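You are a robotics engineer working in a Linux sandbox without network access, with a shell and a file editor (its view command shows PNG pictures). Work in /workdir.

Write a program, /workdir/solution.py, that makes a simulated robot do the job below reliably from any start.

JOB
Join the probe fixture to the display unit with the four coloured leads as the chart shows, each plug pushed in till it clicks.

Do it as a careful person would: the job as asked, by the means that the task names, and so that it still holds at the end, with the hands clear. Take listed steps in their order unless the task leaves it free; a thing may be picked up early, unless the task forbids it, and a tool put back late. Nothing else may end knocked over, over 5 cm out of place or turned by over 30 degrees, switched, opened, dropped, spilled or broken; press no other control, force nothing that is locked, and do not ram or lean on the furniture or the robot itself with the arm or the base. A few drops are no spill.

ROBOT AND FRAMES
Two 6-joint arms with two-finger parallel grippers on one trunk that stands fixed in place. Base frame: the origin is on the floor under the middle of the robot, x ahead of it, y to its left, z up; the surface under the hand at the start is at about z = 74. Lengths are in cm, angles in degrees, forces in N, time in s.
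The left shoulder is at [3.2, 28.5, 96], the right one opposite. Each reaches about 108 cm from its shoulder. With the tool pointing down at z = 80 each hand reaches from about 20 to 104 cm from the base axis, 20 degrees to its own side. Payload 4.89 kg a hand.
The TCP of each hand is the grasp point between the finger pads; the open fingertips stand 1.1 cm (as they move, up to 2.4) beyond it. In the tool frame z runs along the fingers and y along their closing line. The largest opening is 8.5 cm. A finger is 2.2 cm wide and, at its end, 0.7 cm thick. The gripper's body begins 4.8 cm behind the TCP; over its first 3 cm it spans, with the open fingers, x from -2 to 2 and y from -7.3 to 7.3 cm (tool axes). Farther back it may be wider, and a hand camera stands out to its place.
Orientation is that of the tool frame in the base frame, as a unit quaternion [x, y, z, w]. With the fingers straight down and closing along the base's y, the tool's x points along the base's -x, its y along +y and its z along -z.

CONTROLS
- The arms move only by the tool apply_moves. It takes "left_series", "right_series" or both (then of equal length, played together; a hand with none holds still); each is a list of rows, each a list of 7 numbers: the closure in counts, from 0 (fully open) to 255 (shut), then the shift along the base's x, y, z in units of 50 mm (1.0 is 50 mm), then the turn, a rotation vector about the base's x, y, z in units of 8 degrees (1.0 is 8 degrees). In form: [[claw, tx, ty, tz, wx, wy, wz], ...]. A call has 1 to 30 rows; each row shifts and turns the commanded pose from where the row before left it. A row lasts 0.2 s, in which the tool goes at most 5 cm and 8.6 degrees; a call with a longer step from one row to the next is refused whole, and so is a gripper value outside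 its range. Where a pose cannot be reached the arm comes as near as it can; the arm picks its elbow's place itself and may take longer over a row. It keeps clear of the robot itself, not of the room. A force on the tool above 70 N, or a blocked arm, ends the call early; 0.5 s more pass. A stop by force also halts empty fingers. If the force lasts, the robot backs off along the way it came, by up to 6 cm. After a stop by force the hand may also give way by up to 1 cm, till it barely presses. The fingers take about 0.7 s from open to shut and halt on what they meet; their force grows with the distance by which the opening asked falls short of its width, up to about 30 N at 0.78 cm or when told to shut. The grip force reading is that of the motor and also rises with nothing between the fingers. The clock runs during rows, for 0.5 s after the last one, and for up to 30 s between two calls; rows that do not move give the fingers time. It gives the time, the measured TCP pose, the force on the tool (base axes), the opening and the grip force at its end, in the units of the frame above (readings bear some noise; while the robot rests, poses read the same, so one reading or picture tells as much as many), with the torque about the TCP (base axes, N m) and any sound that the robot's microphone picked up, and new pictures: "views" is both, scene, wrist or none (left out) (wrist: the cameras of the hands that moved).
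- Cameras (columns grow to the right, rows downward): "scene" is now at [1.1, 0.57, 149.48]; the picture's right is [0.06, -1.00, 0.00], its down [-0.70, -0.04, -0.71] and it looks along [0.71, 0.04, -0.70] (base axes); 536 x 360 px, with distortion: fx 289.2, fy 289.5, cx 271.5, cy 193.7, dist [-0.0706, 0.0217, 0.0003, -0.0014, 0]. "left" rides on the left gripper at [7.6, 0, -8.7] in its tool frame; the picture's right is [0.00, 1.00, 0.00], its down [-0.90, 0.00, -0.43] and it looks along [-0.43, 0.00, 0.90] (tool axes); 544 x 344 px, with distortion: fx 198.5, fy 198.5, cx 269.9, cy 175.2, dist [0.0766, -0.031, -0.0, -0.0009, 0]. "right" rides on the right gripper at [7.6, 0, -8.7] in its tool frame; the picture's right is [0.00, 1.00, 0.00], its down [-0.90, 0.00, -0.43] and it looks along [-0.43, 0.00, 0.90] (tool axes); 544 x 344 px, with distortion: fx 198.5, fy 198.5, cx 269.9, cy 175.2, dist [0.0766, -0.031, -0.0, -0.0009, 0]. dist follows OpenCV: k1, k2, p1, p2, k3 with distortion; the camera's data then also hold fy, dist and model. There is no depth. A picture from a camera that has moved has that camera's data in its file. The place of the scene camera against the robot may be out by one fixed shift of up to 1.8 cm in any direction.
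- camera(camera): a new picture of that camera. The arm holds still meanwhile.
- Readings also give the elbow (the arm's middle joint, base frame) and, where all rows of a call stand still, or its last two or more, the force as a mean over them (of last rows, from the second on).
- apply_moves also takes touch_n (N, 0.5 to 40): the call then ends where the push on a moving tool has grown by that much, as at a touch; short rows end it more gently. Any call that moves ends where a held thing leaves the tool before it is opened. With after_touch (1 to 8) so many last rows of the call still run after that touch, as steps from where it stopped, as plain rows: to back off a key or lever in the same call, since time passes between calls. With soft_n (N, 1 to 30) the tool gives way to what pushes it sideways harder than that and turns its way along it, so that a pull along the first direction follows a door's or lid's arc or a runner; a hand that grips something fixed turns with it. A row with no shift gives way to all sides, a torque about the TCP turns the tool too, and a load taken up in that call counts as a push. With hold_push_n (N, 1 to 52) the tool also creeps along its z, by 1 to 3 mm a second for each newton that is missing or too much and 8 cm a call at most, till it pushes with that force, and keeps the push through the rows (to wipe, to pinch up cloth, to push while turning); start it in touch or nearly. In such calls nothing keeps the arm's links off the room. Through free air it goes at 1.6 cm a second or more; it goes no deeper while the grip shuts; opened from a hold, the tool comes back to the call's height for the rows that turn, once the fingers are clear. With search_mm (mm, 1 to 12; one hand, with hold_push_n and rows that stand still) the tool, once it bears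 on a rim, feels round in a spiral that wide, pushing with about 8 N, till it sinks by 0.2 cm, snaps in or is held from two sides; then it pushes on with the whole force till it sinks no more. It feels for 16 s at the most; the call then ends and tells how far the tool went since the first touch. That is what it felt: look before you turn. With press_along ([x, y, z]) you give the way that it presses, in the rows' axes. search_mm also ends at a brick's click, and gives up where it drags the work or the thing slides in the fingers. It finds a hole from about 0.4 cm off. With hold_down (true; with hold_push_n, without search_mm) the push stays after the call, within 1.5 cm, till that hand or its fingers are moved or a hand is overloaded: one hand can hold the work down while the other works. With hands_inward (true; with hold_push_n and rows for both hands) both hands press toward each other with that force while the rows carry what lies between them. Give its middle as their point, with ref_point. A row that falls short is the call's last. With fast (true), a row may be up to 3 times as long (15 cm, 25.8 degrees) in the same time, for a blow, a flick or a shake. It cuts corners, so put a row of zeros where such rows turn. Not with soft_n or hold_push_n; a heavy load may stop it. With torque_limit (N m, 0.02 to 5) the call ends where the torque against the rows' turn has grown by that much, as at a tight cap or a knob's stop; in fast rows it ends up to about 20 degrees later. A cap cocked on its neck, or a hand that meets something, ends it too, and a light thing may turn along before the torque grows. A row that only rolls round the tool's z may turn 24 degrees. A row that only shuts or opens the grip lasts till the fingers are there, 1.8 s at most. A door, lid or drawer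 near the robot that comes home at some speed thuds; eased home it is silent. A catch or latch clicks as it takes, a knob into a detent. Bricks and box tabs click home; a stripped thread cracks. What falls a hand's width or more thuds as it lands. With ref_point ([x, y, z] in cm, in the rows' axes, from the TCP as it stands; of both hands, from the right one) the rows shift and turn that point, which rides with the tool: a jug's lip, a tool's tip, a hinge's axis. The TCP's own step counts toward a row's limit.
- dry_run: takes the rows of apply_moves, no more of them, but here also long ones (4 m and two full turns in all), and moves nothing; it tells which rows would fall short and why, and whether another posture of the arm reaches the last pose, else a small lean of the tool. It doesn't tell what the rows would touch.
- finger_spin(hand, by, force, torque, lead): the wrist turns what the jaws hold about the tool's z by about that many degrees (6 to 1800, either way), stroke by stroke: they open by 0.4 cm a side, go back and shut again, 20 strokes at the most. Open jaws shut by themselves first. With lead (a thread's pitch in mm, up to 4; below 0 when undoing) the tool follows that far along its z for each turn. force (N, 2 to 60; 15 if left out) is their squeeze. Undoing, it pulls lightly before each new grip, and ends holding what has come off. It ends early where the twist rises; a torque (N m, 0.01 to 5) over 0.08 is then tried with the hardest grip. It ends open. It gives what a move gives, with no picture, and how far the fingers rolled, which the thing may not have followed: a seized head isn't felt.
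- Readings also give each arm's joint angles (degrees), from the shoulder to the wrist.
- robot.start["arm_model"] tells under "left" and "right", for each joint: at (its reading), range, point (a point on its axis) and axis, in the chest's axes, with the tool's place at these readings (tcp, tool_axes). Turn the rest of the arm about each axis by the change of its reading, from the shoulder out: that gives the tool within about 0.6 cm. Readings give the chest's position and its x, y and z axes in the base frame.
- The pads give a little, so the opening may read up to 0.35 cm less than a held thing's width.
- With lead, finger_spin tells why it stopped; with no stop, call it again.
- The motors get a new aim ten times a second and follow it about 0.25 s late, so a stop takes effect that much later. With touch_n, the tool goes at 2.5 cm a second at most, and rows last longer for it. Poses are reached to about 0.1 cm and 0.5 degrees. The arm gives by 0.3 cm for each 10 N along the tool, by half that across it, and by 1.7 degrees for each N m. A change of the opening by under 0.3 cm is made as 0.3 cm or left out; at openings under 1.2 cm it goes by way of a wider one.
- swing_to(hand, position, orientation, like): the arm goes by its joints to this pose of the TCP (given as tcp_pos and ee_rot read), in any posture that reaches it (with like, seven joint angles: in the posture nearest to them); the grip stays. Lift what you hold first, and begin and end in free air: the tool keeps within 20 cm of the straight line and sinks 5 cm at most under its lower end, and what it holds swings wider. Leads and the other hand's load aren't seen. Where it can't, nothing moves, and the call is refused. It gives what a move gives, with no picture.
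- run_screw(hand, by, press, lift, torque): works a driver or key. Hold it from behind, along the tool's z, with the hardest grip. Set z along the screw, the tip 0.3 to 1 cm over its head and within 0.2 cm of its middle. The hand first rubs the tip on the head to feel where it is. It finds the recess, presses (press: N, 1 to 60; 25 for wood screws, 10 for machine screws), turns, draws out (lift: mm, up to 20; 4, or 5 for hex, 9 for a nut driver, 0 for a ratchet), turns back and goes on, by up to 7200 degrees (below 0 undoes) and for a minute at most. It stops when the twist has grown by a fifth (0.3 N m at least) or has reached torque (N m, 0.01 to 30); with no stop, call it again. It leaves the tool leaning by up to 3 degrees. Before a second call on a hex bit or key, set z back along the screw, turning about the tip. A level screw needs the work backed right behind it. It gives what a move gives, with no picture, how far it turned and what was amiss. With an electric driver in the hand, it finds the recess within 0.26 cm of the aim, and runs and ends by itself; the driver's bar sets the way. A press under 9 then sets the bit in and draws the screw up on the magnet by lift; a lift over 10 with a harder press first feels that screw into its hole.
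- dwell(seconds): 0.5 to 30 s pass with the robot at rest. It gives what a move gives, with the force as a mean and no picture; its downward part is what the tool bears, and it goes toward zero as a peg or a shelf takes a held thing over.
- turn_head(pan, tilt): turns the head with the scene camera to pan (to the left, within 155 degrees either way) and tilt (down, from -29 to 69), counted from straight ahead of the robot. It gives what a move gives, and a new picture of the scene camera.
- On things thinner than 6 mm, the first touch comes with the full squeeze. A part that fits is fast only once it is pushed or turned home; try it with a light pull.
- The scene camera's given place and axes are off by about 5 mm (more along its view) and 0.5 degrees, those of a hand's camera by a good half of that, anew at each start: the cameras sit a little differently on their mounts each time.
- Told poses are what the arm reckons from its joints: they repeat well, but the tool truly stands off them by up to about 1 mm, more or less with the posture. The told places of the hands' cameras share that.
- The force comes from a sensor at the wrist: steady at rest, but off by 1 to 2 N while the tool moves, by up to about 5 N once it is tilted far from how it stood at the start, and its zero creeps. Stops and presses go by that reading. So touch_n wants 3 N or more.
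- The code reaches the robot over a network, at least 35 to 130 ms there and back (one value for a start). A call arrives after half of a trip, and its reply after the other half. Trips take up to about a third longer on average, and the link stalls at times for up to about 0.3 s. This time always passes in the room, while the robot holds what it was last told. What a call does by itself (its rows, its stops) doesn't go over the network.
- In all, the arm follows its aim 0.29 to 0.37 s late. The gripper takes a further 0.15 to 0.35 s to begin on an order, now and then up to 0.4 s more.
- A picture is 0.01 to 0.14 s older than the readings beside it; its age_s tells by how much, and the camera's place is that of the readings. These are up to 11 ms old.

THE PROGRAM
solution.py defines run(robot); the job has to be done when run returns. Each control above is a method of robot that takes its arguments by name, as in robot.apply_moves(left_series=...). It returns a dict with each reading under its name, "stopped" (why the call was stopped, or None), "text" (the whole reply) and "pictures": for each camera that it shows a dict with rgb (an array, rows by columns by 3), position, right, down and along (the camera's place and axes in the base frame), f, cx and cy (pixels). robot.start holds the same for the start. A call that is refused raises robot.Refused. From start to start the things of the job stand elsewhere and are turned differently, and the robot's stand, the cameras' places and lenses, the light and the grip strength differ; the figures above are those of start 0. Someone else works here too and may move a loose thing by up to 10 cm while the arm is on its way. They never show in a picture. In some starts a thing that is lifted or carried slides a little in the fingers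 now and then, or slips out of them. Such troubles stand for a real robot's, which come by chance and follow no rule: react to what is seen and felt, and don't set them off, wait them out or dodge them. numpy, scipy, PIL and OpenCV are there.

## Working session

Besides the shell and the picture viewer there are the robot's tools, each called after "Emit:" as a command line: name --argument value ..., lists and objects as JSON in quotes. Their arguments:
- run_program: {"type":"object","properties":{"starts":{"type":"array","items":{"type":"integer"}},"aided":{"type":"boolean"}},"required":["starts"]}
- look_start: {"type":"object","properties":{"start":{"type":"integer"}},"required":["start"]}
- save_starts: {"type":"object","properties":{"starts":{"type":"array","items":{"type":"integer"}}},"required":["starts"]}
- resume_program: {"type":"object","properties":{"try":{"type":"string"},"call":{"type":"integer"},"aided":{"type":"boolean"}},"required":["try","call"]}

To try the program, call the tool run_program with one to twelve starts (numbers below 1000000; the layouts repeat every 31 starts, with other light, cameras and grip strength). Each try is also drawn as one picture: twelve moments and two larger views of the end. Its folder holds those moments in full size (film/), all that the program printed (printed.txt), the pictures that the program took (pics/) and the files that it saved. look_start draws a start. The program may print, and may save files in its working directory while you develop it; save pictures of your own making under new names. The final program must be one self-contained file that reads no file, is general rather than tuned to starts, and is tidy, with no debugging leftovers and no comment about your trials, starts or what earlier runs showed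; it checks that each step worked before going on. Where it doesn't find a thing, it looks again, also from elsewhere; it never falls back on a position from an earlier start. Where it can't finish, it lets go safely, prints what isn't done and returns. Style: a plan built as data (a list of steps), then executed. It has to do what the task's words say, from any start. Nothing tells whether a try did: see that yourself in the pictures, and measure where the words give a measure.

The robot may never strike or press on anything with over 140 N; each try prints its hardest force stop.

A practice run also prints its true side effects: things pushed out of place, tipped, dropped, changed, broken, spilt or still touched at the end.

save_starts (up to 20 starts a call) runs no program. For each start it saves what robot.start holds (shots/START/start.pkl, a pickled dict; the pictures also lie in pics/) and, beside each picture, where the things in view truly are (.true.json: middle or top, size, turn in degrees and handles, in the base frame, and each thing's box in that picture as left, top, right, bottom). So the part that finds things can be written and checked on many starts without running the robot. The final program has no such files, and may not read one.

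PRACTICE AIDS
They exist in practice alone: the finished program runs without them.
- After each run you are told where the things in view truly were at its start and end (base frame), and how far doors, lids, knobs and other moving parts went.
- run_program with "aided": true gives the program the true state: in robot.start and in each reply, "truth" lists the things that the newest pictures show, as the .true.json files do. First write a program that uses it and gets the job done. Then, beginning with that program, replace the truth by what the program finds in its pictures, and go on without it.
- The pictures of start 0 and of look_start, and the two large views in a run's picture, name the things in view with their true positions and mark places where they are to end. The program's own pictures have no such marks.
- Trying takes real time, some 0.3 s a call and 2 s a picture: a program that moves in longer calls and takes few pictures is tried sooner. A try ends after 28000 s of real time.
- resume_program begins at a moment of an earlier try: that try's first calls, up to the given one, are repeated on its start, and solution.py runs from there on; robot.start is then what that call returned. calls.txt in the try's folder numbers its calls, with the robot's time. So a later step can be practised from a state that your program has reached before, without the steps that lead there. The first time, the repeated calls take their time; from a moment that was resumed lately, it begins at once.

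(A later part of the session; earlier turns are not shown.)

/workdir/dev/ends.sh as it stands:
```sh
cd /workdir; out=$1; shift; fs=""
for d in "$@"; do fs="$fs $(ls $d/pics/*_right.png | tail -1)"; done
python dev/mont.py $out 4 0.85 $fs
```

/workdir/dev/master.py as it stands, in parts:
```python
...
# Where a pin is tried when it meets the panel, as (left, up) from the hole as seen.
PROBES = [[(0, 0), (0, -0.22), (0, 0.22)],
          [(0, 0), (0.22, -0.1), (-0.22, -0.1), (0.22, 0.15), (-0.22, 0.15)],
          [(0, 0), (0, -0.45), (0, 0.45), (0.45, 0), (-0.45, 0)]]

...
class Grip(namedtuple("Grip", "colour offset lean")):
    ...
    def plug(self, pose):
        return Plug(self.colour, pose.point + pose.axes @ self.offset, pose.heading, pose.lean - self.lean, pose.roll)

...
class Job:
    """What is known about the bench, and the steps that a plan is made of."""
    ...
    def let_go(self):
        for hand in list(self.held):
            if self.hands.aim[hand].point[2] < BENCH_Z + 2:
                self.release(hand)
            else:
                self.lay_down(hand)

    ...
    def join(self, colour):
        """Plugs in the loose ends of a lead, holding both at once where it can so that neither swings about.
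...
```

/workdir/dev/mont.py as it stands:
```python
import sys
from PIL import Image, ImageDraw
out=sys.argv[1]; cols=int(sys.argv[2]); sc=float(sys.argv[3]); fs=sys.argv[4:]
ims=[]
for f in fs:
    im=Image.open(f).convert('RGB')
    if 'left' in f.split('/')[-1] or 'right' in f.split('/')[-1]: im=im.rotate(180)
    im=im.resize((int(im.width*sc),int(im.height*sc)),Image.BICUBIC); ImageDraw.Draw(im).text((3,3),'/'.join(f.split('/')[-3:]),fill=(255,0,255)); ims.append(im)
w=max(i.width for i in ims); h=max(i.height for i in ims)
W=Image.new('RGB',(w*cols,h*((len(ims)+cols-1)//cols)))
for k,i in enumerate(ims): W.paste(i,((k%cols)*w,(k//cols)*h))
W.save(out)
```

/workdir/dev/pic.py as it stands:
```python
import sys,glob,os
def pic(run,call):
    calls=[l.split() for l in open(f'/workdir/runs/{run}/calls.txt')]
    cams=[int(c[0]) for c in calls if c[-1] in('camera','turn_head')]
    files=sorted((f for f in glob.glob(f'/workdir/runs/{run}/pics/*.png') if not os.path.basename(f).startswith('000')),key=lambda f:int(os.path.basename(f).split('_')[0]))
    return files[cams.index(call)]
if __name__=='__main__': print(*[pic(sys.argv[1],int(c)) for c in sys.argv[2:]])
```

View /workdir/v/rake.png

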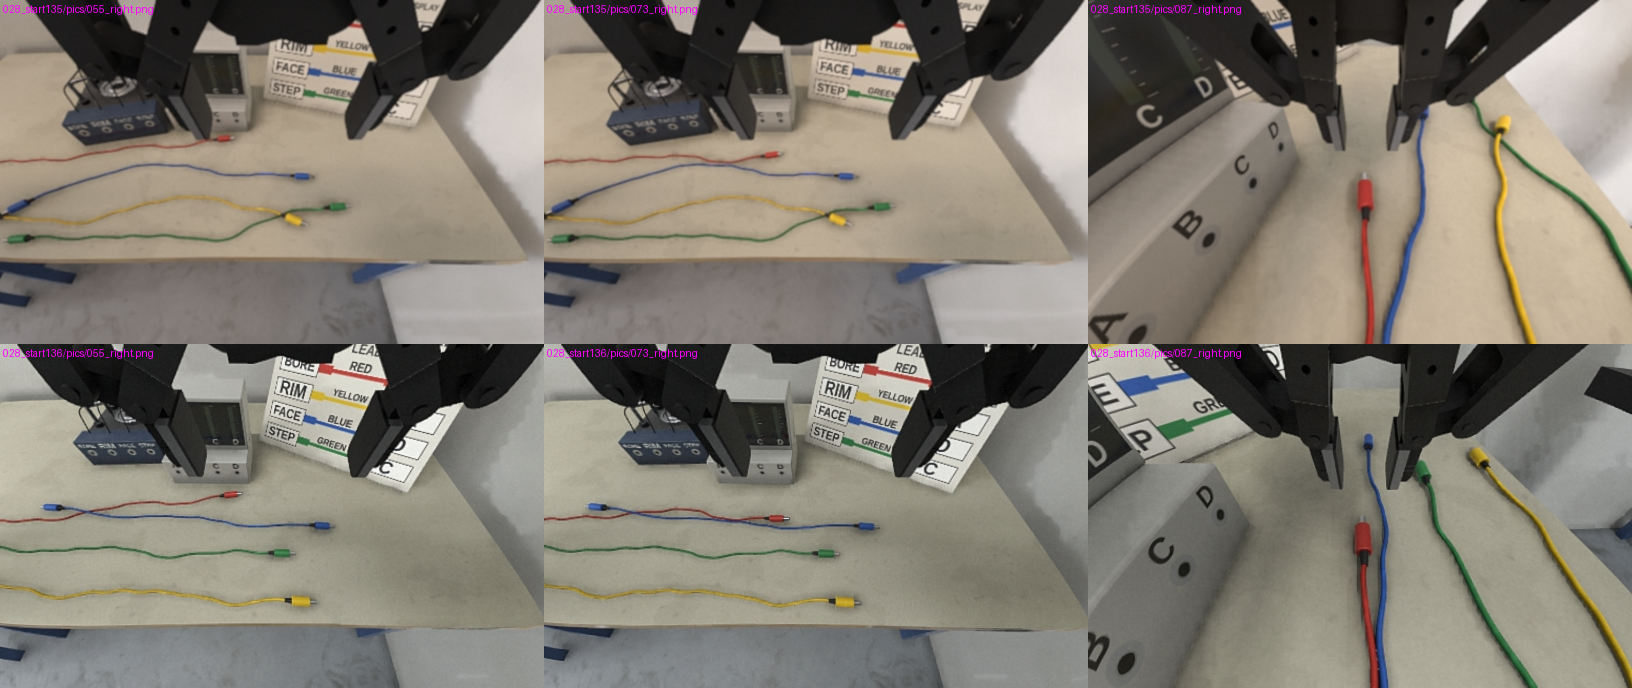

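```bash
cd /workdir; cp dev/master.py dev/v4.py; cat > /tmp/force2.py <<'EOF'

_take = Job.take
def _refusing(self, hand, plug):
    if hand == 'right' and plug.colour == 'red' and ('red', 'left') not in self.seated:
        self.goes[plug.colour, hand] += 1; self.let_go(); return False
    return _take(self, hand, plug)
Job.take = _refusing
EOF
cat dev/master.py /tmp/force2.py dev/trace.py > solution.py; python -c "import solution"
```

```text
(no output)
```

Emit:
run_program --starts '[135]'

```text
start 135: the program ran to its end; ended at 585 s after 368 calls; force stops 0; side effects: none; picture: runs/029_start135/film.png
truly, at the start (base frame, cm): red lead middle [79.3, 13.1, 74.3]; red plug middle [74.7, 42.3, 74.7], turned 9.0 degrees; red plug middle [83.9, -16.1, 74.7], turned 10.0 degrees; yellow lead middle [64.8, -4.0, 74.3]; yellow plug middle [63.3, 25.1, 74.7], turned -3.0 degrees; yellow plug middle [62.5, -32.7, 74.7], turned -22.0 degrees; blue lead middle [73.4, -5.9, 74.3]; blue plug middle [65.4, 21.2, 74.7], turned 38.0 degrees; blue plug middle [72.5, -35.1, 74.7], turned 176.0 degrees; green lead middle [60.7, -12.8, 74.3]; green plug middle [59.1, 16.6, 74.7], turned -174.0 degrees; green plug middle [65.2, -41.6, 74.7], turned 7.0 degrees
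truly, at the end (base frame, cm): red lead middle [70.0, -1.1, 76.2]; red plug middle [80.7, 14.4, 78.0], turned -75.0 degrees; red plug middle [85.6, -10.4, 78.0], turned -88.0 degrees; yellow lead middle [69.6, -2.9, 75.8]; yellow plug middle [81.9, 9.9, 77.9], turned 101.0 degrees; yellow plug middle [85.6, -5.7, 78.0], turned 94.0 degrees; blue lead middle [70.2, -7.6, 75.6]; blue plug middle [83.0, 5.5, 78.0], turned -74.0 degrees; blue plug middle [85.7, -19.5, 78.0], turned -92.0 degrees; green lead middle [69.9, -9.3, 75.8]; green plug middle [84.1, 1.0, 78.0], turned 102.0 degrees; green plug middle [85.7, -14.9, 78.0], turned 94.0 degrees
join red: the red lead is not plugged in
join red: the red plug was lost at its socket
All four leads are plugged in as the chart shows.
```

```bash
cd /workdir; cp dev/master.py solution.py; grep -v -E "cords_beside.*\[\]|draw_goal|lead_order" runs/029_start135/log.txt | sed -n 10,48p | cut -c1-150; grep camera runs/029_start135/calls.txt | awk '$1+0>75 && $1+0<175{printf "%s ",$1}'
```

```text
 49.3 #69 take . right Plug(red [ 84.  -16.1] h-80) -> False
 50.6 #72 seek . red -> {left: Plug(red [74.7 42.5] h96), right: Plug(red [ 84.1 -16.2] h-80)}
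 60.1 #80 pinch . left Pose([74.85 41.81 74.75] h99 l20 r0) 2.80 -> None opening 1.48 dz 0.02
 60.1 #80 take . left Plug(red [74.7 42.5] h96) -> True
 92.4 #90    | heard: snap
 92.4 #90 push_home . left Pose([80.26 14.2  78.02] h14 l20 r0) -> True
 99.1 #96 seek . red -> {right: Plug(red [ 82.8 -19.6] h-107)}
109.2 #104 pinch . right Pose([ 83.01 -19.55  74.65] h-111 l0 r15) 2.20 -> None opening 1.48 dz 0.04
109.2 #104 free_spot . right 0.33 -> Pose([ 78.16 -19.51  74.75] h-100 l-0 r0)
119.8 #108 take . right Plug(red [ 82.8 -19.6] h-107) -> False
119.8 #108 join . red TROUBLE the red lead is not plugged in
143.0 #123 seek . red -> {right: Plug(red [ 78.2 -19.9] h-117)}
153.3 #131 pinch . right Pose([ 78.64 -19.57  74.75] h-119 l20 r0) 2.80 -> None opening 1.40 dz -0.08
153.3 #131 take . right Plug(red [ 78.2 -19.9] h-117) -> True
178.8 #143 push_home . right Pose([ 85.35 -10.3   78.06] h0 l21 r0) -> False
184.5 #147 push_home . right Pose([ 85.35 -10.3   77.84] h0 l21 r0) -> False
185.3 #148    | stopped in row 1 (right hand): the held thing left the tool; the commanded pose is now the measured one
190.0 #150 join . red TROUBLE the red plug was lost at its socket
217.8 #167 seek . red -> {right: Plug(red [ 84.4 -11.8] h37)}
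220.7 #171 cord_grasp . right red Plug(red [ 84.4 -11.8] h37) 50 -> Pose([ 79.63 -14.78  74.3 ] h10 l0 r0)
227.9 #175 pinch . right Pose([ 79.63 -14.78  74.3 ] h10 l0 r0) 2.80 -> None opening 0.28 dz 0.01
235.3 #178 draw_cord . right red Plug(red [ 84.4 -11.8] h37) -> None
235.3 #178 take . right Plug(red [ 84.4 -11.8] h37) -> False
237.6 #181 seek . red -> {right: Plug(red [ 79.7 -15.4] h23)}
246.2 #189 pinch . right Pose([ 78.97 -15.7   74.75] h22 l20 r0) 2.80 -> None opening 1.45 dz -0.06
246.2 #189 take . right Plug(red [ 79.7 -15.4] h23) -> True
275.0 #202    | heard: snap
275.0 #202 push_home . right Pose([ 85.41 -10.33  78.01] h0 l20 r0) -> True
286.1 #208 join . red -> None
289.0 #211 seek . blue -> {left: Plug(blue [65.4 21.1] h126), right: Plug(blue [ 72.7 -35.1] h-93)}
299.7 #220 pinch . left Pose([65.63 20.91 74.75] h125 l20 r0) 2.80 -> None opening 1.40 dz 0.10
299.7 #220 take . left Plug(blue [65.4 21.1] h126) -> True
308.9 #227 pinch . right Pose([ 72.7  -34.54  74.75] h-93 l20 r0) 2.80 -> None opening 1.40 dz 0.01
308.9 #227 take . right Plug(blue [ 72.7 -35.1] h-93) -> True
333.4 #237    | heard: snap
333.4 #237 push_home . left Pose([82.71  5.31 78.17] h14 l18 r0) -> True
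369.2 #253    | heard: snap
369.2 #253 push_home . right Pose([ 85.15 -19.48  78.02] h0 l16 r0) -> True
380.2 #259 join . blue -> None
76 83 86 95 96 100 111 113 116 119 120 122 123 127 134 140 155 157 160 163 164 166 167 170 
```

```bash
cd /workdir; python dev/mont.py v/lost.png 2 1.5 $(python dev/pic.py 029_start135 127 134 140 160); sed -n 131,150p runs/029_start135/calls.txt | tr '\n' ';'
```

```text
131 153.3 s apply_moves;132 160.6 s apply_moves;133 161.5 s apply_moves;134 161.5 s camera;135 166.0 s apply_moves;136 166.1 s dry_run;137 170.5 s apply_moves;138 173.2 s apply_moves;139 174.1 s apply_moves;140 174.2 s camera;141 175.5 s apply_moves;142 176.3 s apply_moves;143 178.8 s apply_moves;144 180.7 s apply_moves;145 181.5 s apply_moves;146 182.4 s apply_moves;147 184.5 s apply_moves;148 185.3 s apply_moves;149 189.2 s apply_moves;150 190.0 s apply_moves;
```

View /workdir/v/lost.png

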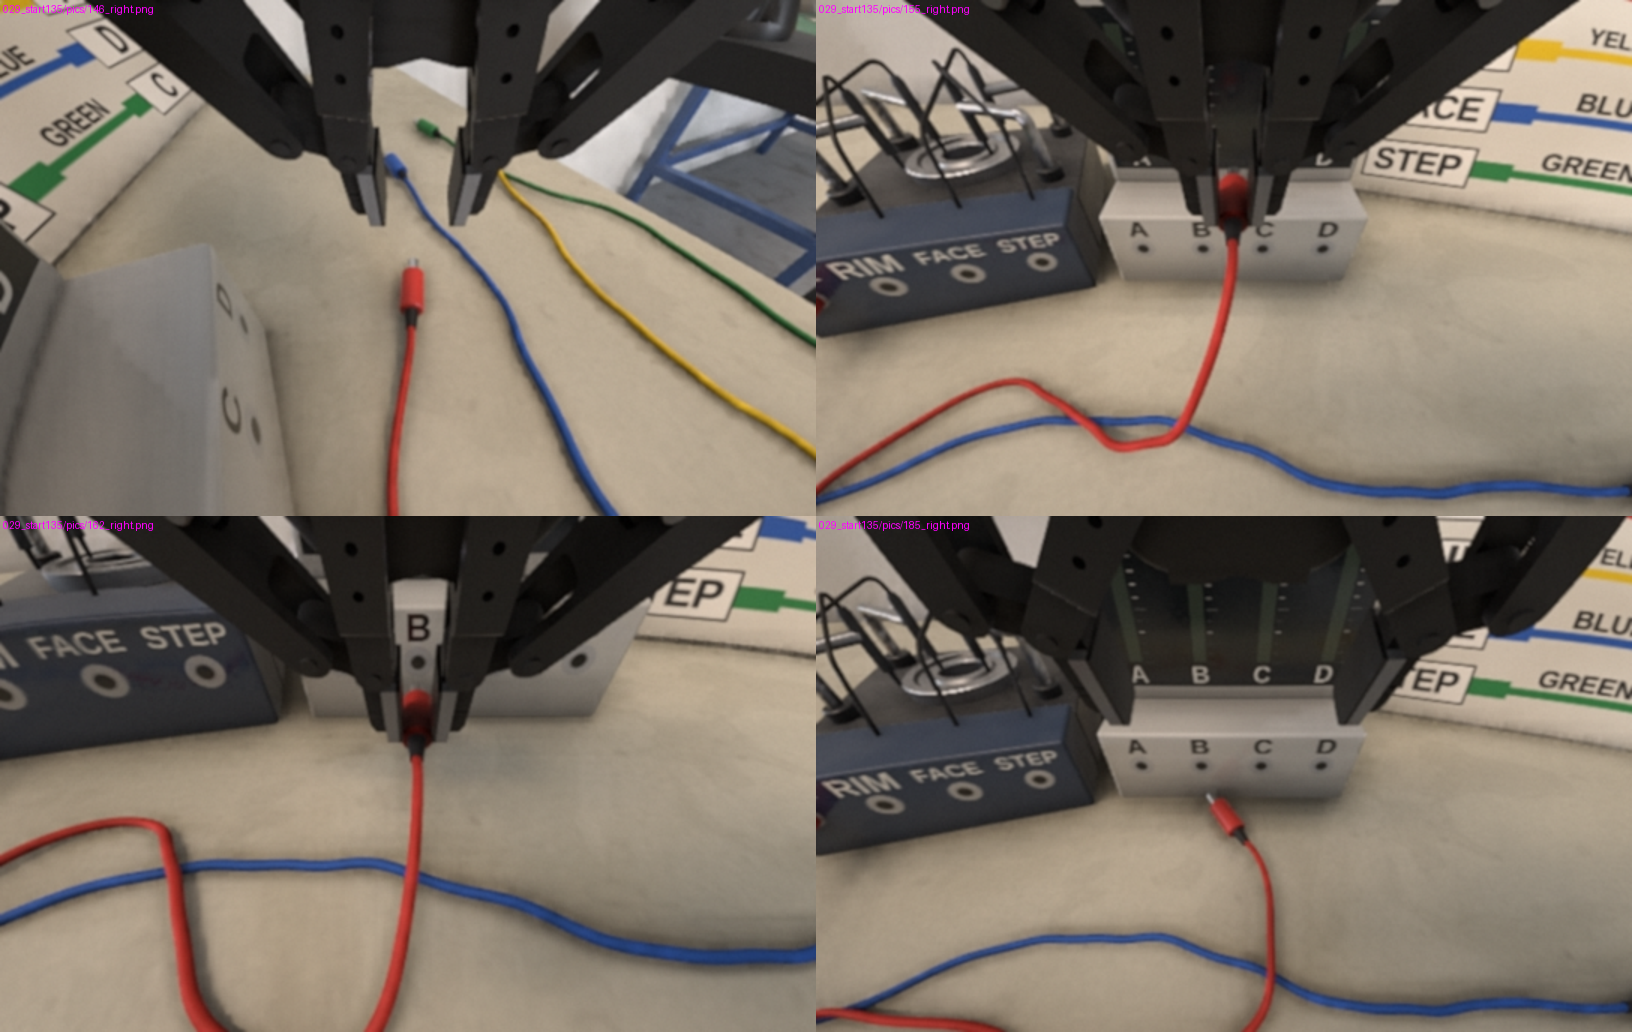

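```bash
cd /workdir; sed -n 196,203p runs/029_start135/calls.txt | tr '\n' ';'; cat > solution.py <<'EOF'
import numpy as np
def run(robot):
    def show(tag, r):
        print(tag, np.round(r['right_tcp_pos'], 2), np.round(r['right_wrist_force'], 1), np.round(r['right_torque'], 2), r['right_opening'], r.get('stopped'))
    show('start', robot.start)
    robot.camera(camera='right')
    for k in range(5):
        r = robot.apply_moves(right_series=[[255, 0.03, 0, 0, 0, 0, 0]] * 2, touch_n=13)
        show(k, r)
        robot.camera(camera='right')
        if r['stopped']: break
EOF
```

```text
196 265.5 s apply_moves;197 267.2 s apply_moves;198 267.3 s camera;199 268.4 s apply_moves;200 269.3 s apply_moves;201 272.1 s apply_moves;202 275.0 s apply_moves;203 276.1 s apply_moves;
```

Emit:
resume_program --try "runs/029_start135" --call 142

```text
start 135: the program ran to its end; ended at 182 s after 11 calls; force stops 0; side effects: gs unit is still touched; gs red lead b is still touched; picture: runs/030_start135/film.png
truly, at the start (base frame, cm): red lead middle [79.3, 13.1, 74.3]; red plug middle [74.7, 42.3, 74.7], turned 9.0 degrees; red plug middle [83.9, -16.1, 74.7], turned 10.0 degrees; yellow lead middle [64.8, -4.0, 74.3]; yellow plug middle [63.3, 25.1, 74.7], turned -3.0 degrees; yellow plug middle [62.5, -32.7, 74.7], turned -22.0 degrees; blue lead middle [73.4, -5.9, 74.3]; blue plug middle [65.4, 21.2, 74.7], turned 38.0 degrees; blue plug middle [72.5, -35.1, 74.7], turned 176.0 degrees; green lead middle [60.7, -12.8, 74.3]; green plug middle [59.1, 16.6, 74.7], turned -174.0 degrees; green plug middle [65.2, -41.6, 74.7], turned 7.0 degrees
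truly, at the end (base frame, cm): red lead middle [74.0, 2.9, 76.1]; red plug middle [80.7, 14.4, 78.0], turned -74.0 degrees; red plug middle [84.9, -10.2, 77.7], turned -87.0 degrees; yellow lead middle [64.8, -4.0, 74.3]; yellow plug middle [63.3, 25.2, 74.7], turned -3.0 degrees; yellow plug middle [62.5, -32.7, 74.7], turned -22.0 degrees; blue lead middle [73.3, -6.1, 74.3]; blue plug middle [65.4, 21.2, 74.7], turned 35.0 degrees; blue plug middle [72.5, -35.1, 74.7], turned 176.0 degrees; green lead middle [60.7, -12.8, 74.3]; green plug middle [59.1, 16.6, 74.7], turned -174.0 degrees; green plug middle [65.2, -41.6, 74.7], turned 7.0 degrees; display unit middle [93.5, -12.5, 83.2], turned -90.0 degrees; probe fixture middle [93.5, 10.5, 81.3], turned -76.0 degrees; wiring chart middle [103.7, -48.4, 87.3], turned -108.0 degrees
start [ 82.72 -10.27  80.06] [ 0.4 -0.7 -0.7] [0.11 0.01 0.03] 1.4 None
0 [ 82.98 -10.27  80.11] [-3.1  1.3 -0.6] [ 0.17 -0.02  0.15] 1.4 None
1 [ 83.08 -10.28  80.03] [-8.3  0.9 -0.7] [0.06 0.03 0.07] 1.4 None
2 [ 83.34 -10.25  80.09] [-7.8  0.5  1. ] [0.21 0.21 0.1 ] 1.4 None
3 [ 83.39 -10.24  80.08] [-19.   -2.2   2. ] [0.13 0.36 0.03] 1.4 None
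4 [ 83.61 -10.24  80.  ] [-19.8  -0.6   2.3] [ 0.15  0.5  -0.01] 1.4 None
```

```bash
cd /workdir; cp dev/master.py solution.py; python - <<'EOF'
import glob,re
tot=0
for f in sorted(glob.glob('runs/0[12]*/log.txt')):
    L=[l.rstrip() for l in open(f) if 'push_home' in l or ' push ' in l]
    tot+=len(L)
    for i,l in enumerate(L):
        if 'False' in l and (i==0 or 'False' not in L[i-1]):
            j=i
            while j<len(L) and 'False' in L[j]: j+=1
            print(f.split('/')[1], ' | '.join(re.sub(r'push_home|\. |Pose|\s+',' ',x)[:70] for x in L[i:min(j+1,i+4)]))
print(tot)
EOF
python dev/mont.py v/lost.png 3 1.1 $(ls runs/030_start135/pics/*_right.png | sed -n '1p;4p;$p')
```

```text
023_start28 389.5 #250    right  ([ 75.16 -10.35 78.55] h-0 l22 r0) -> False | 401.2 #256    right  ([ 75.16 -10.35 78.33] h-0 l22 r0) -> False | 413.0 #262    right  ([ 75.16 -10.35 78.77] h-0 l22 r0) -> False | 511.9 #322    right  ([ 75.03 -10.42 78.06] h-0 l21 r0) -> True
029_start135 178.8 #143    right  ([ 85.35 -10.3 78.06] h0 l21 r0) -> False | 184.5 #147    right  ([ 85.35 -10.3 77.84] h0 l21 r0) -> False | 275.0 #202    right  ([ 85.41 -10.33 78.01] h0 l20 r0) -> True
882
```

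View /workdir/v/lost.png

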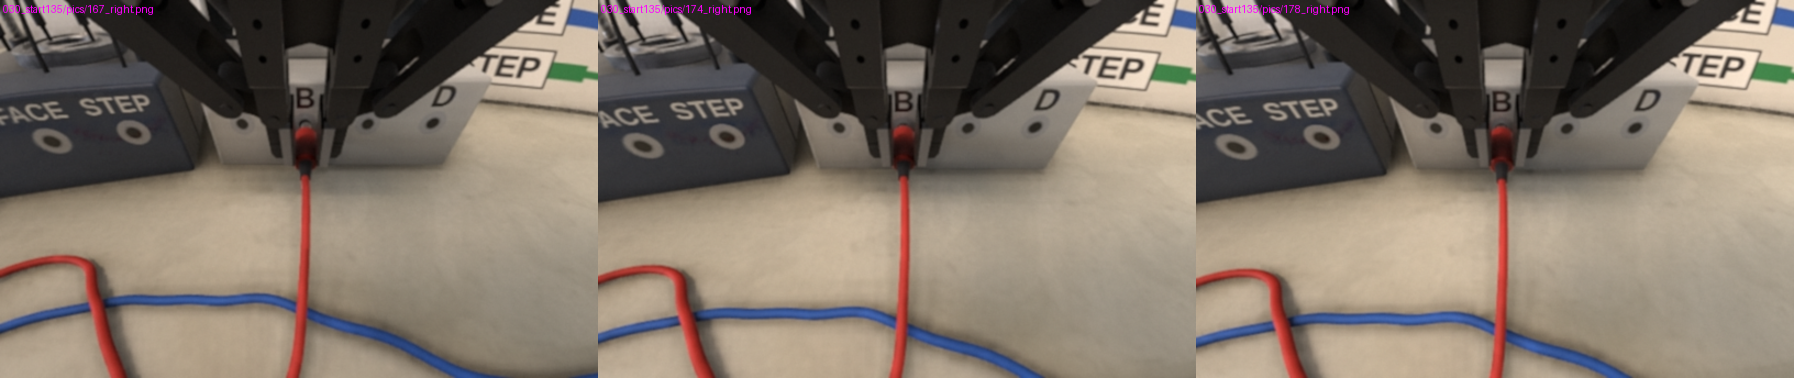

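```bash
cd /workdir; sed -i 's/\[\[(0, 0), (0, -0.22), (0, 0.22)\],/[[(0, 0), (0, 0.22), (0, -0.22)],/; s/\[(0, 0), (0, -0.45), (0, 0.45), /[(0, 0), (0, 0.45), (0, -0.45), /' dev/master.py; grep -A3 "^PROBES" dev/master.py; python dev/lint.py; awk 'length>120' dev/master.py; cp dev/master.py dev/v5.py; cp dev/master.py solution.py; python -c "import solution"
```

```text
PROBES = [[(0, 0), (0, 0.22), (0, -0.22)],
          [(0, 0), (0.22, -0.1), (-0.22, -0.1), (0.22, 0.15), (-0.22, 0.15)],
          [(0, 0), (0, 0.45), (0, -0.45), (0.45, 0), (-0.45, 0)]]

unused top ['run']
```

Emit:
run_program --starts '[172,174,175,176,177,178,179,180,184,185,166]'

```text
start 172: the program ran to its end; ended at 451 s after 272 calls; force stops 0; side effects: none; picture: runs/031_start172/film.png
truly, at the start (base frame, cm): red lead middle [58.1, -11.3, 74.3]; red plug middle [59.4, 18.1, 74.7], turned 4.0 degrees; red plug middle [56.7, -40.8, 74.7], turned 175.0 degrees; yellow lead middle [46.5, -5.3, 74.3]; yellow plug middle [46.0, 24.3, 74.7], turned 1.0 degrees; yellow plug middle [47.2, -34.8, 74.7], turned 1.0 degrees; blue lead middle [71.2, -3.0, 74.3]; blue plug middle [73.4, 26.5, 74.7], turned 176.0 degrees; blue plug middle [69.6, -32.5, 74.7], turned -4.0 degrees; green lead middle [60.9, -13.4, 74.4]; green plug middle [53.7, 15.1, 74.7], turned -170.0 degrees; green plug middle [67.6, -42.1, 74.7], turned 14.0 degrees
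truly, at the end (base frame, cm): red lead middle [58.4, 1.3, 75.5]; red plug middle [73.5, 17.0, 78.0], turned 85.0 degrees; red plug middle [70.5, -10.2, 78.0], turned -92.0 degrees; yellow lead middle [57.2, 5.0, 75.6]; yellow plug middle [73.3, 12.4, 78.0], turned -90.0 degrees; yellow plug middle [70.5, -5.6, 78.0], turned 130.0 degrees; blue lead middle [58.7, -3.7, 75.3]; blue plug middle [73.1, 7.8, 78.0], turned 87.0 degrees; blue plug middle [70.6, -19.4, 78.0], turned 92.0 degrees; green lead middle [56.9, -6.8, 75.7]; green plug middle [72.9, 3.2, 78.0], turned 86.0 degrees; green plug middle [70.6, -14.8, 78.0], turned 92.0 degrees; display unit middle [78.5, -12.5, 83.2], turned -90.0 degrees
All four leads are plugged in as the chart shows.

start 174: the program ran to its end; ended at 431 s after 254 calls; force stops 0; side effects: none; picture: runs/031_start174/film.png
truly, at the start (base frame, cm): red lead middle [65.8, -12.8, 74.3]; red plug middle [71.2, 16.3, 74.7], turned -10.0 degrees; red plug middle [60.3, -41.8, 74.7], turned 169.0 degrees; yellow lead middle [58.2, -7.6, 74.3]; yellow plug middle [60.2, 21.9, 74.7], turned -3.0 degrees; yellow plug middle [56.4, -37.0, 74.7], turned -4.0 degrees; blue lead middle [64.1, -3.6, 74.3]; blue plug middle [66.4, 25.8, 74.7], turned 176.0 degrees; blue plug middle [62.6, -33.1, 74.7], turned -5.0 degrees; green lead middle [52.9, -1.3, 74.3]; green plug middle [54.6, 28.2, 74.7], turned 176.0 degrees; green plug middle [51.2, -30.8, 74.7], turned -3.0 degrees; display unit middle [83.5, -12.5, 83.2], turned -90.0 degrees
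truly, at the end (base frame, cm): red lead middle [64.4, 0.5, 75.7]; red plug middle [80.1, 16.9, 78.0], turned -56.0 degrees; red plug middle [75.6, -10.4, 78.0], turned -106.0 degrees; yellow lead middle [64.3, -0.1, 75.8]; yellow plug middle [81.7, 12.6, 78.0], turned 18.0 degrees; yellow plug middle [75.6, -5.8, 78.0], turned 105.0 degrees; blue lead middle [65.7, -5.0, 75.7]; blue plug middle [83.2, 8.3, 78.0], turned 109.0 degrees; blue plug middle [75.8, -19.5, 78.0], turned 93.0 degrees; green lead middle [65.5, -5.4, 75.8]; green plug middle [84.8, 3.9, 78.0], turned -68.0 degrees; green plug middle [75.7, -14.9, 78.0], turned -109.0 degrees; display unit middle [83.6, -12.5, 83.2], turned -89.0 degrees
All four leads are plugged in as the chart shows.

start 175: the program ran to its end; ended at 424 s after 250 calls; force stops 0; side effects: none; picture: runs/031_start175/film.png
truly, at the start (base frame, cm): red lead middle [56.6, 2.3, 74.3]; red plug middle [55.7, 31.2, 74.7], turned -5.0 degrees; red plug middle [57.8, -26.6, 74.7], turned -9.0 degrees; yellow lead middle [46.4, -9.2, 74.3]; yellow plug middle [46.0, 20.4, 74.7], turned 1.0 degrees; yellow plug middle [47.0, -38.7, 74.7], turned 1.0 degrees; blue lead middle [63.2, 7.8, 74.3]; blue plug middle [63.1, 37.3, 74.7], turned -179.0 degrees; blue plug middle [64.0, -21.8, 74.7], turned 1.0 degrees; green lead middle [56.7, -1.1, 74.4]; green plug middle [60.2, 27.9, 74.7], turned 1.0 degrees; green plug middle [51.0, -30.0, 74.7], turned 172.0 degrees; probe fixture middle [75.4, 10.5, 81.3], turned -91.0 degrees
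truly, at the end (base frame, cm): red lead middle [54.2, -0.1, 75.6]; red plug middle [64.1, 17.6, 78.0], turned 88.0 degrees; red plug middle [70.6, -10.3, 78.0], turned 91.0 degrees; yellow lead middle [53.0, -0.5, 75.9]; yellow plug middle [64.0, 13.0, 78.0], turned -71.0 degrees; yellow plug middle [70.6, -5.7, 78.0], turned 90.0 degrees; blue lead middle [53.6, -4.4, 75.7]; blue plug middle [63.9, 8.4, 78.0], turned 88.0 degrees; blue plug middle [70.6, -19.5, 78.0], turned 91.0 degrees; green lead middle [54.1, -4.6, 75.7]; green plug middle [63.8, 3.8, 78.0], turned -91.0 degrees; green plug middle [70.6, -14.9, 78.0], turned -91.0 degrees
All four leads are plugged in as the chart shows.

start 176: the program ran to its end; ended at 444 s after 283 calls; force stops 0; side effects: none; picture: runs/031_start176/film.png
truly, at the start (base frame, cm): red lead middle [77.3, -5.6, 74.3]; red plug middle [80.2, 23.8, 74.7], turned -5.0 degrees; red plug middle [74.4, -35.0, 74.7], turned -3.0 degrees; yellow lead middle [66.6, 15.8, 74.3]; yellow plug middle [69.5, 45.0, 74.7], turned -5.0 degrees; yellow plug middle [65.1, -13.1, 74.7], turned -170.0 degrees; blue lead middle [77.3, 5.0, 74.4]; blue plug middle [77.9, 34.4, 74.7], turned 179.0 degrees; blue plug middle [83.7, -23.1, 74.7], turned 27.0 degrees; green lead middle [65.0, -4.7, 74.4]; green plug middle [69.4, 24.2, 74.7], turned -24.0 degrees; green plug middle [61.4, -34.0, 74.7], turned 173.0 degrees
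truly, at the end (base frame, cm): red lead middle [72.7, 5.8, 75.6]; red plug middle [84.8, 23.9, 78.0], turned 3.0 degrees; red plug middle [85.6, -5.3, 78.0], turned 104.0 degrees; yellow lead middle [70.6, 7.0, 75.8]; yellow plug middle [84.6, 19.3, 78.0], turned 87.0 degrees; yellow plug middle [85.6, -0.7, 78.0], turned 92.0 degrees; blue lead middle [72.3, 3.3, 75.7]; blue plug middle [84.5, 14.7, 78.0], turned 85.0 degrees; blue plug middle [85.7, -14.5, 77.9], turned 94.0 degrees; green lead middle [70.6, 3.3, 75.8]; green plug middle [84.3, 10.1, 78.0], turned -90.0 degrees; green plug middle [85.7, -9.9, 78.0], turned -91.0 degrees; display unit middle [93.6, -7.5, 83.2], turned -89.0 degrees
All four leads are plugged in as the chart shows.

start 177: the program ran to its end; ended at 426 s after 251 calls; force stops 0; side effects: none; picture: runs/031_start177/film.png
truly, at the start (base frame, cm): red lead middle [64.6, 6.8, 74.3]; red plug middle [64.9, 36.4, 74.7], turned 0.0 degrees; red plug middle [64.3, -22.7, 74.7], turned 0.0 degrees; yellow lead middle [73.6, 26.5, 74.4]; yellow plug middle [67.4, 55.4, 74.7], turned 12.0 degrees; yellow plug middle [79.6, -2.5, 74.7], turned -174.0 degrees; blue lead middle [79.8, 11.9, 74.5]; blue plug middle [75.2, 39.2, 74.7], turned -149.0 degrees; blue plug middle [75.4, -16.3, 74.7], turned -5.0 degrees; green lead middle [76.0, 18.5, 74.3]; green plug middle [80.8, 46.8, 74.7], turned -175.0 degrees; green plug middle [69.0, -9.5, 74.7], turned -11.0 degrees
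truly, at the end (base frame, cm): red lead middle [71.9, 17.7, 75.7]; red plug middle [87.1, 30.0, 77.9], turned -47.0 degrees; red plug middle [85.7, 4.8, 78.0], turned -118.0 degrees; yellow lead middle [72.9, 13.0, 75.7]; yellow plug middle [87.6, 25.4, 78.0], turned -83.0 degrees; yellow plug middle [85.7, 9.3, 78.0], turned -91.0 degrees; blue lead middle [72.6, 8.8, 75.8]; blue plug middle [88.0, 20.8, 78.0], turned 94.0 degrees; blue plug middle [85.8, -4.4, 78.0], turned 93.0 degrees; green lead middle [73.7, 8.3, 75.9]; green plug middle [88.5, 16.3, 78.0], turned -85.0 degrees; green plug middle [85.7, 0.1, 78.0], turned -90.0 degrees; display unit middle [93.7, 2.5, 83.2], turned -89.0 degrees; wiring chart middle [95.5, -31.6, 87.3], turned -98.0 degrees
All four leads are plugged in as the chart shows.

start 178: the program ran to its end; ended at 454 s after 271 calls; force stops 0; side effects: none; picture: runs/031_start178/film.png
truly, at the start (base frame, cm): red lead middle [68.8, 24.1, 74.4]; red plug middle [72.4, 53.3, 74.7], turned 169.0 degrees; red plug middle [64.0, -4.9, 74.7], turned -11.0 degrees; yellow lead middle [55.8, 4.3, 74.3]; yellow plug middle [59.3, 33.6, 74.8], turned -26.0 degrees; yellow plug middle [53.0, -25.0, 74.7], turned -6.0 degrees; blue lead middle [66.9, 6.6, 74.4]; blue plug middle [66.1, 35.9, 74.7], turned -180.0 degrees; blue plug middle [66.3, -22.8, 74.7], turned -1.0 degrees; green lead middle [59.4, 13.8, 74.3]; green plug middle [56.9, 43.3, 74.7], turned 6.0 degrees; green plug middle [62.1, -15.6, 74.7], turned 7.0 degrees
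truly, at the end (base frame, cm): red lead middle [63.1, 19.0, 75.6]; red plug middle [78.1, 33.5, 78.0], turned 83.0 degrees; red plug middle [75.6, 4.7, 78.0], turned 92.0 degrees; yellow lead middle [61.9, 18.5, 75.7]; yellow plug middle [77.7, 28.9, 78.0], turned -92.0 degrees; yellow plug middle [75.6, 9.3, 78.0], turned -91.0 degrees; blue lead middle [63.2, 11.9, 75.4]; blue plug middle [77.3, 24.4, 78.0], turned -93.0 degrees; blue plug middle [75.7, -4.4, 78.0], turned -92.0 degrees; green lead middle [61.3, 10.3, 75.8]; green plug middle [76.9, 19.8, 78.0], turned 58.0 degrees; green plug middle [75.6, 0.1, 78.0], turned 101.0 degrees; display unit middle [83.6, 2.5, 83.2], turned -90.0 degrees
All four leads are plugged in as the chart shows.

start 179: the program ran to its end; ended at 466 s after 267 calls; force stops 0; side effects: none; picture: runs/031_start179/film.png
truly, at the start (base frame, cm): red lead middle [68.2, -2.7, 74.3]; red plug middle [67.5, 26.5, 74.7], turned -1.0 degrees; red plug middle [66.7, -31.7, 74.7], turned -14.0 degrees; yellow lead middle [56.9, 19.3, 74.3]; yellow plug middle [59.5, 48.8, 74.7], turned -5.0 degrees; yellow plug middle [54.4, -10.1, 74.7], turned -5.0 degrees; blue lead middle [78.0, 7.8, 74.3]; blue plug middle [83.5, 36.8, 74.7], turned 170.0 degrees; blue plug middle [73.2, -21.4, 74.7], turned -10.0 degrees; green lead middle [72.4, 7.1, 74.4]; green plug middle [76.5, 36.2, 74.7], turned -12.0 degrees; green plug middle [64.0, -20.9, 74.7], turned 156.0 degrees
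truly, at the end (base frame, cm): red lead middle [71.6, 10.8, 75.9]; red plug middle [86.6, 26.2, 78.0], turned 92.0 degrees; red plug middle [80.7, -0.3, 78.0], turned 88.0 degrees; yellow lead middle [68.7, 15.0, 75.8]; yellow plug middle [86.5, 21.7, 77.9], turned 84.0 degrees; yellow plug middle [80.6, 4.3, 77.9], turned 94.0 degrees; blue lead middle [71.7, 4.0, 75.5]; blue plug middle [86.4, 17.1, 78.0], turned 87.0 degrees; blue plug middle [80.7, -9.5, 78.0], turned 92.0 degrees; green lead middle [69.3, 5.1, 75.8]; green plug middle [86.2, 12.5, 78.0], turned -90.0 degrees; green plug middle [80.7, -4.9, 78.0], turned -91.0 degrees; display unit middle [88.6, -2.5, 83.2], turned -90.0 degrees
All four leads are plugged in as the chart shows.

start 180: the program ran to its end; ended at 457 s after 269 calls; force stops 0; side effects: none; picture: runs/031_start180/film.png
truly, at the start (base frame, cm): red lead middle [68.7, 5.2, 74.3]; red plug middle [72.7, 34.5, 74.7], turned -7.0 degrees; red plug middle [64.8, -24.0, 74.7], turned -7.0 degrees; yellow lead middle [61.1, 6.1, 74.3]; yellow plug middle [63.6, 35.6, 74.7], turned -4.0 degrees; yellow plug middle [58.7, -23.3, 74.7], turned -5.0 degrees; blue lead middle [81.0, 22.6, 74.3]; blue plug middle [82.5, 52.1, 74.7], turned 178.0 degrees; blue plug middle [80.1, -7.0, 74.7], turned -2.0 degrees; green lead middle [76.2, 12.8, 74.3]; green plug middle [74.4, 42.3, 74.7], turned -177.0 degrees; green plug middle [78.0, -16.7, 74.7], turned 4.0 degrees
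truly, at the end (base frame, cm): red lead middle [76.4, 16.6, 75.7]; red plug middle [93.1, 33.0, 78.0], turned -66.0 degrees; red plug middle [85.6, 4.7, 78.0], turned -166.0 degrees; yellow lead middle [74.7, 20.8, 75.6]; yellow plug middle [92.9, 28.4, 78.0], turned -70.0 degrees; yellow plug middle [85.6, 9.3, 78.0], turned 153.0 degrees; blue lead middle [75.4, 10.6, 75.8]; blue plug middle [92.7, 23.8, 78.0], turned 86.0 degrees; blue plug middle [85.7, -4.5, 78.0], turned 93.0 degrees; green lead middle [75.2, 10.3, 75.8]; green plug middle [92.5, 19.2, 78.0], turned -91.0 degrees; green plug middle [85.7, 0.1, 78.0], turned -90.0 degrees; display unit middle [93.6, 2.5, 83.2], turned -89.0 degrees
All four leads are plugged in as the chart shows.

start 184: the program ran to its end; ended at 429 s after 249 calls; force stops 0; side effects: none; picture: runs/031_start184/film.png
truly, at the start (base frame, cm): red lead middle [56.3, -4.1, 74.3]; red plug middle [57.8, 25.4, 74.7], turned -3.0 degrees; red plug middle [54.8, -33.6, 74.7], turned -2.0 degrees; yellow lead middle [47.5, 12.2, 74.3]; yellow plug middle [47.3, 41.8, 74.7], turned 0.0 degrees; yellow plug middle [45.5, -17.2, 74.7], turned 169.0 degrees; blue lead middle [64.7, 12.9, 74.3]; blue plug middle [67.3, 42.3, 74.7], turned 176.0 degrees; blue plug middle [62.9, -16.6, 74.7], turned -4.0 degrees; green lead middle [50.6, -6.6, 74.3]; green plug middle [53.7, 22.7, 74.7], turned 174.0 degrees; green plug middle [47.4, -36.0, 74.7], turned -6.0 degrees
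truly, at the end (base frame, cm): red lead middle [57.6, 0.7, 75.7]; red plug middle [69.0, 20.3, 78.0], turned -46.0 degrees; red plug middle [70.7, -5.3, 78.0], turned 125.0 degrees; yellow lead middle [56.3, 5.8, 75.8]; yellow plug middle [71.5, 16.4, 78.0], turned -57.0 degrees; yellow plug middle [70.6, -0.7, 77.9], turned -93.0 degrees; blue lead middle [58.3, -2.3, 75.8]; blue plug middle [74.0, 12.6, 78.0], turned 122.0 degrees; blue plug middle [70.8, -14.5, 78.0], turned 93.0 degrees; green lead middle [58.9, -2.1, 75.8]; green plug middle [76.5, 8.7, 78.0], turned -55.0 degrees; green plug middle [70.8, -9.9, 78.0], turned 154.0 degrees; display unit middle [78.7, -7.5, 83.2], turned -89.0 degrees
All four leads are plugged in as the chart shows.

start 185: the program ran to its end; ended at 444 s after 267 calls; force stops 0; side effects: none; picture: runs/031_start185/film.png
truly, at the start (base frame, cm): red lead middle [71.3, -4.2, 74.3]; red plug middle [65.5, 24.8, 74.7], turned 12.0 degrees; red plug middle [77.2, -33.2, 74.7], turned 12.0 degrees; yellow lead middle [56.8, 13.0, 74.3]; yellow plug middle [56.3, 42.6, 74.7], turned 1.0 degrees; yellow plug middle [57.5, -16.5, 74.7], turned 1.0 degrees; blue lead middle [75.7, 3.2, 74.3]; blue plug middle [70.7, 32.3, 74.7], turned -170.0 degrees; blue plug middle [81.4, -25.8, 74.7], turned 10.0 degrees; green lead middle [59.9, 5.0, 74.3]; green plug middle [61.0, 34.6, 74.7], turned 178.0 degrees; green plug middle [58.9, -24.5, 74.7], turned -2.0 degrees
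truly, at the end (base frame, cm): red lead middle [66.2, 3.9, 75.7]; red plug middle [78.8, 21.4, 78.0], turned -67.0 degrees; red plug middle [80.6, -5.3, 78.0], turned 92.0 degrees; yellow lead middle [65.9, 3.5, 75.9]; yellow plug middle [79.5, 16.9, 78.0], turned -59.0 degrees; yellow plug middle [80.6, -0.7, 78.0], turned 92.0 degrees; blue lead middle [66.6, -0.4, 75.5]; blue plug middle [80.2, 12.4, 78.0], turned 98.0 degrees; blue plug middle [80.7, -14.4, 78.0], turned 92.0 degrees; green lead middle [65.7, -2.4, 75.8]; green plug middle [81.0, 7.8, 78.0], turned 97.0 degrees; green plug middle [80.6, -9.9, 78.0], turned 93.0 degrees; display unit middle [88.6, -7.5, 83.2], turned -90.0 degrees
All four leads are plugged in as the chart shows.

start 166: the program ran to its end; ended at 453 s after 270 calls; force stops 0; side effects: none; picture: runs/031_start166/film.png
truly, at the start (base frame, cm): red lead middle [79.3, 13.1, 74.3]; red plug middle [74.7, 42.3, 74.7], turned 9.0 degrees; red plug middle [83.9, -16.1, 74.7], turned 10.0 degrees; yellow lead middle [64.8, -4.0, 74.3]; yellow plug middle [63.3, 25.1, 74.7], turned -3.0 degrees; yellow plug middle [62.5, -32.7, 74.7], turned -22.0 degrees; blue lead middle [73.4, -5.9, 74.3]; blue plug middle [65.4, 21.2, 74.7], turned 38.0 degrees; blue plug middle [72.5, -35.1, 74.7], turned 176.0 degrees; green lead middle [60.7, -12.8, 74.3]; green plug middle [59.1, 16.6, 74.7], turned -174.0 degrees; green plug middle [65.2, -41.6, 74.7], turned 7.0 degrees
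truly, at the end (base frame, cm): red lead middle [70.5, -4.0, 75.5]; red plug middle [80.7, 14.3, 78.0], turned -74.0 degrees; red plug middle [85.6, -10.3, 78.0], turned -91.0 degrees; yellow lead middle [68.9, -1.5, 75.9]; yellow plug middle [81.9, 9.9, 78.0], turned 102.0 degrees; yellow plug middle [85.6, -5.7, 78.0], turned 93.0 degrees; blue lead middle [70.1, -8.2, 75.4]; blue plug middle [83.0, 5.5, 78.0], turned -75.0 degrees; blue plug middle [85.7, -19.5, 78.0], turned -92.0 degrees; green lead middle [70.0, -9.4, 75.8]; green plug middle [84.1, 1.0, 78.0], turned -3.0 degrees; green plug middle [85.7, -14.9, 78.0], turned -138.0 degrees
All four leads are plugged in as the chart shows.
```

```bash
cd /workdir; sh dev/ends.sh v/e31.png runs/031_start*
```

```text
(no output)
```

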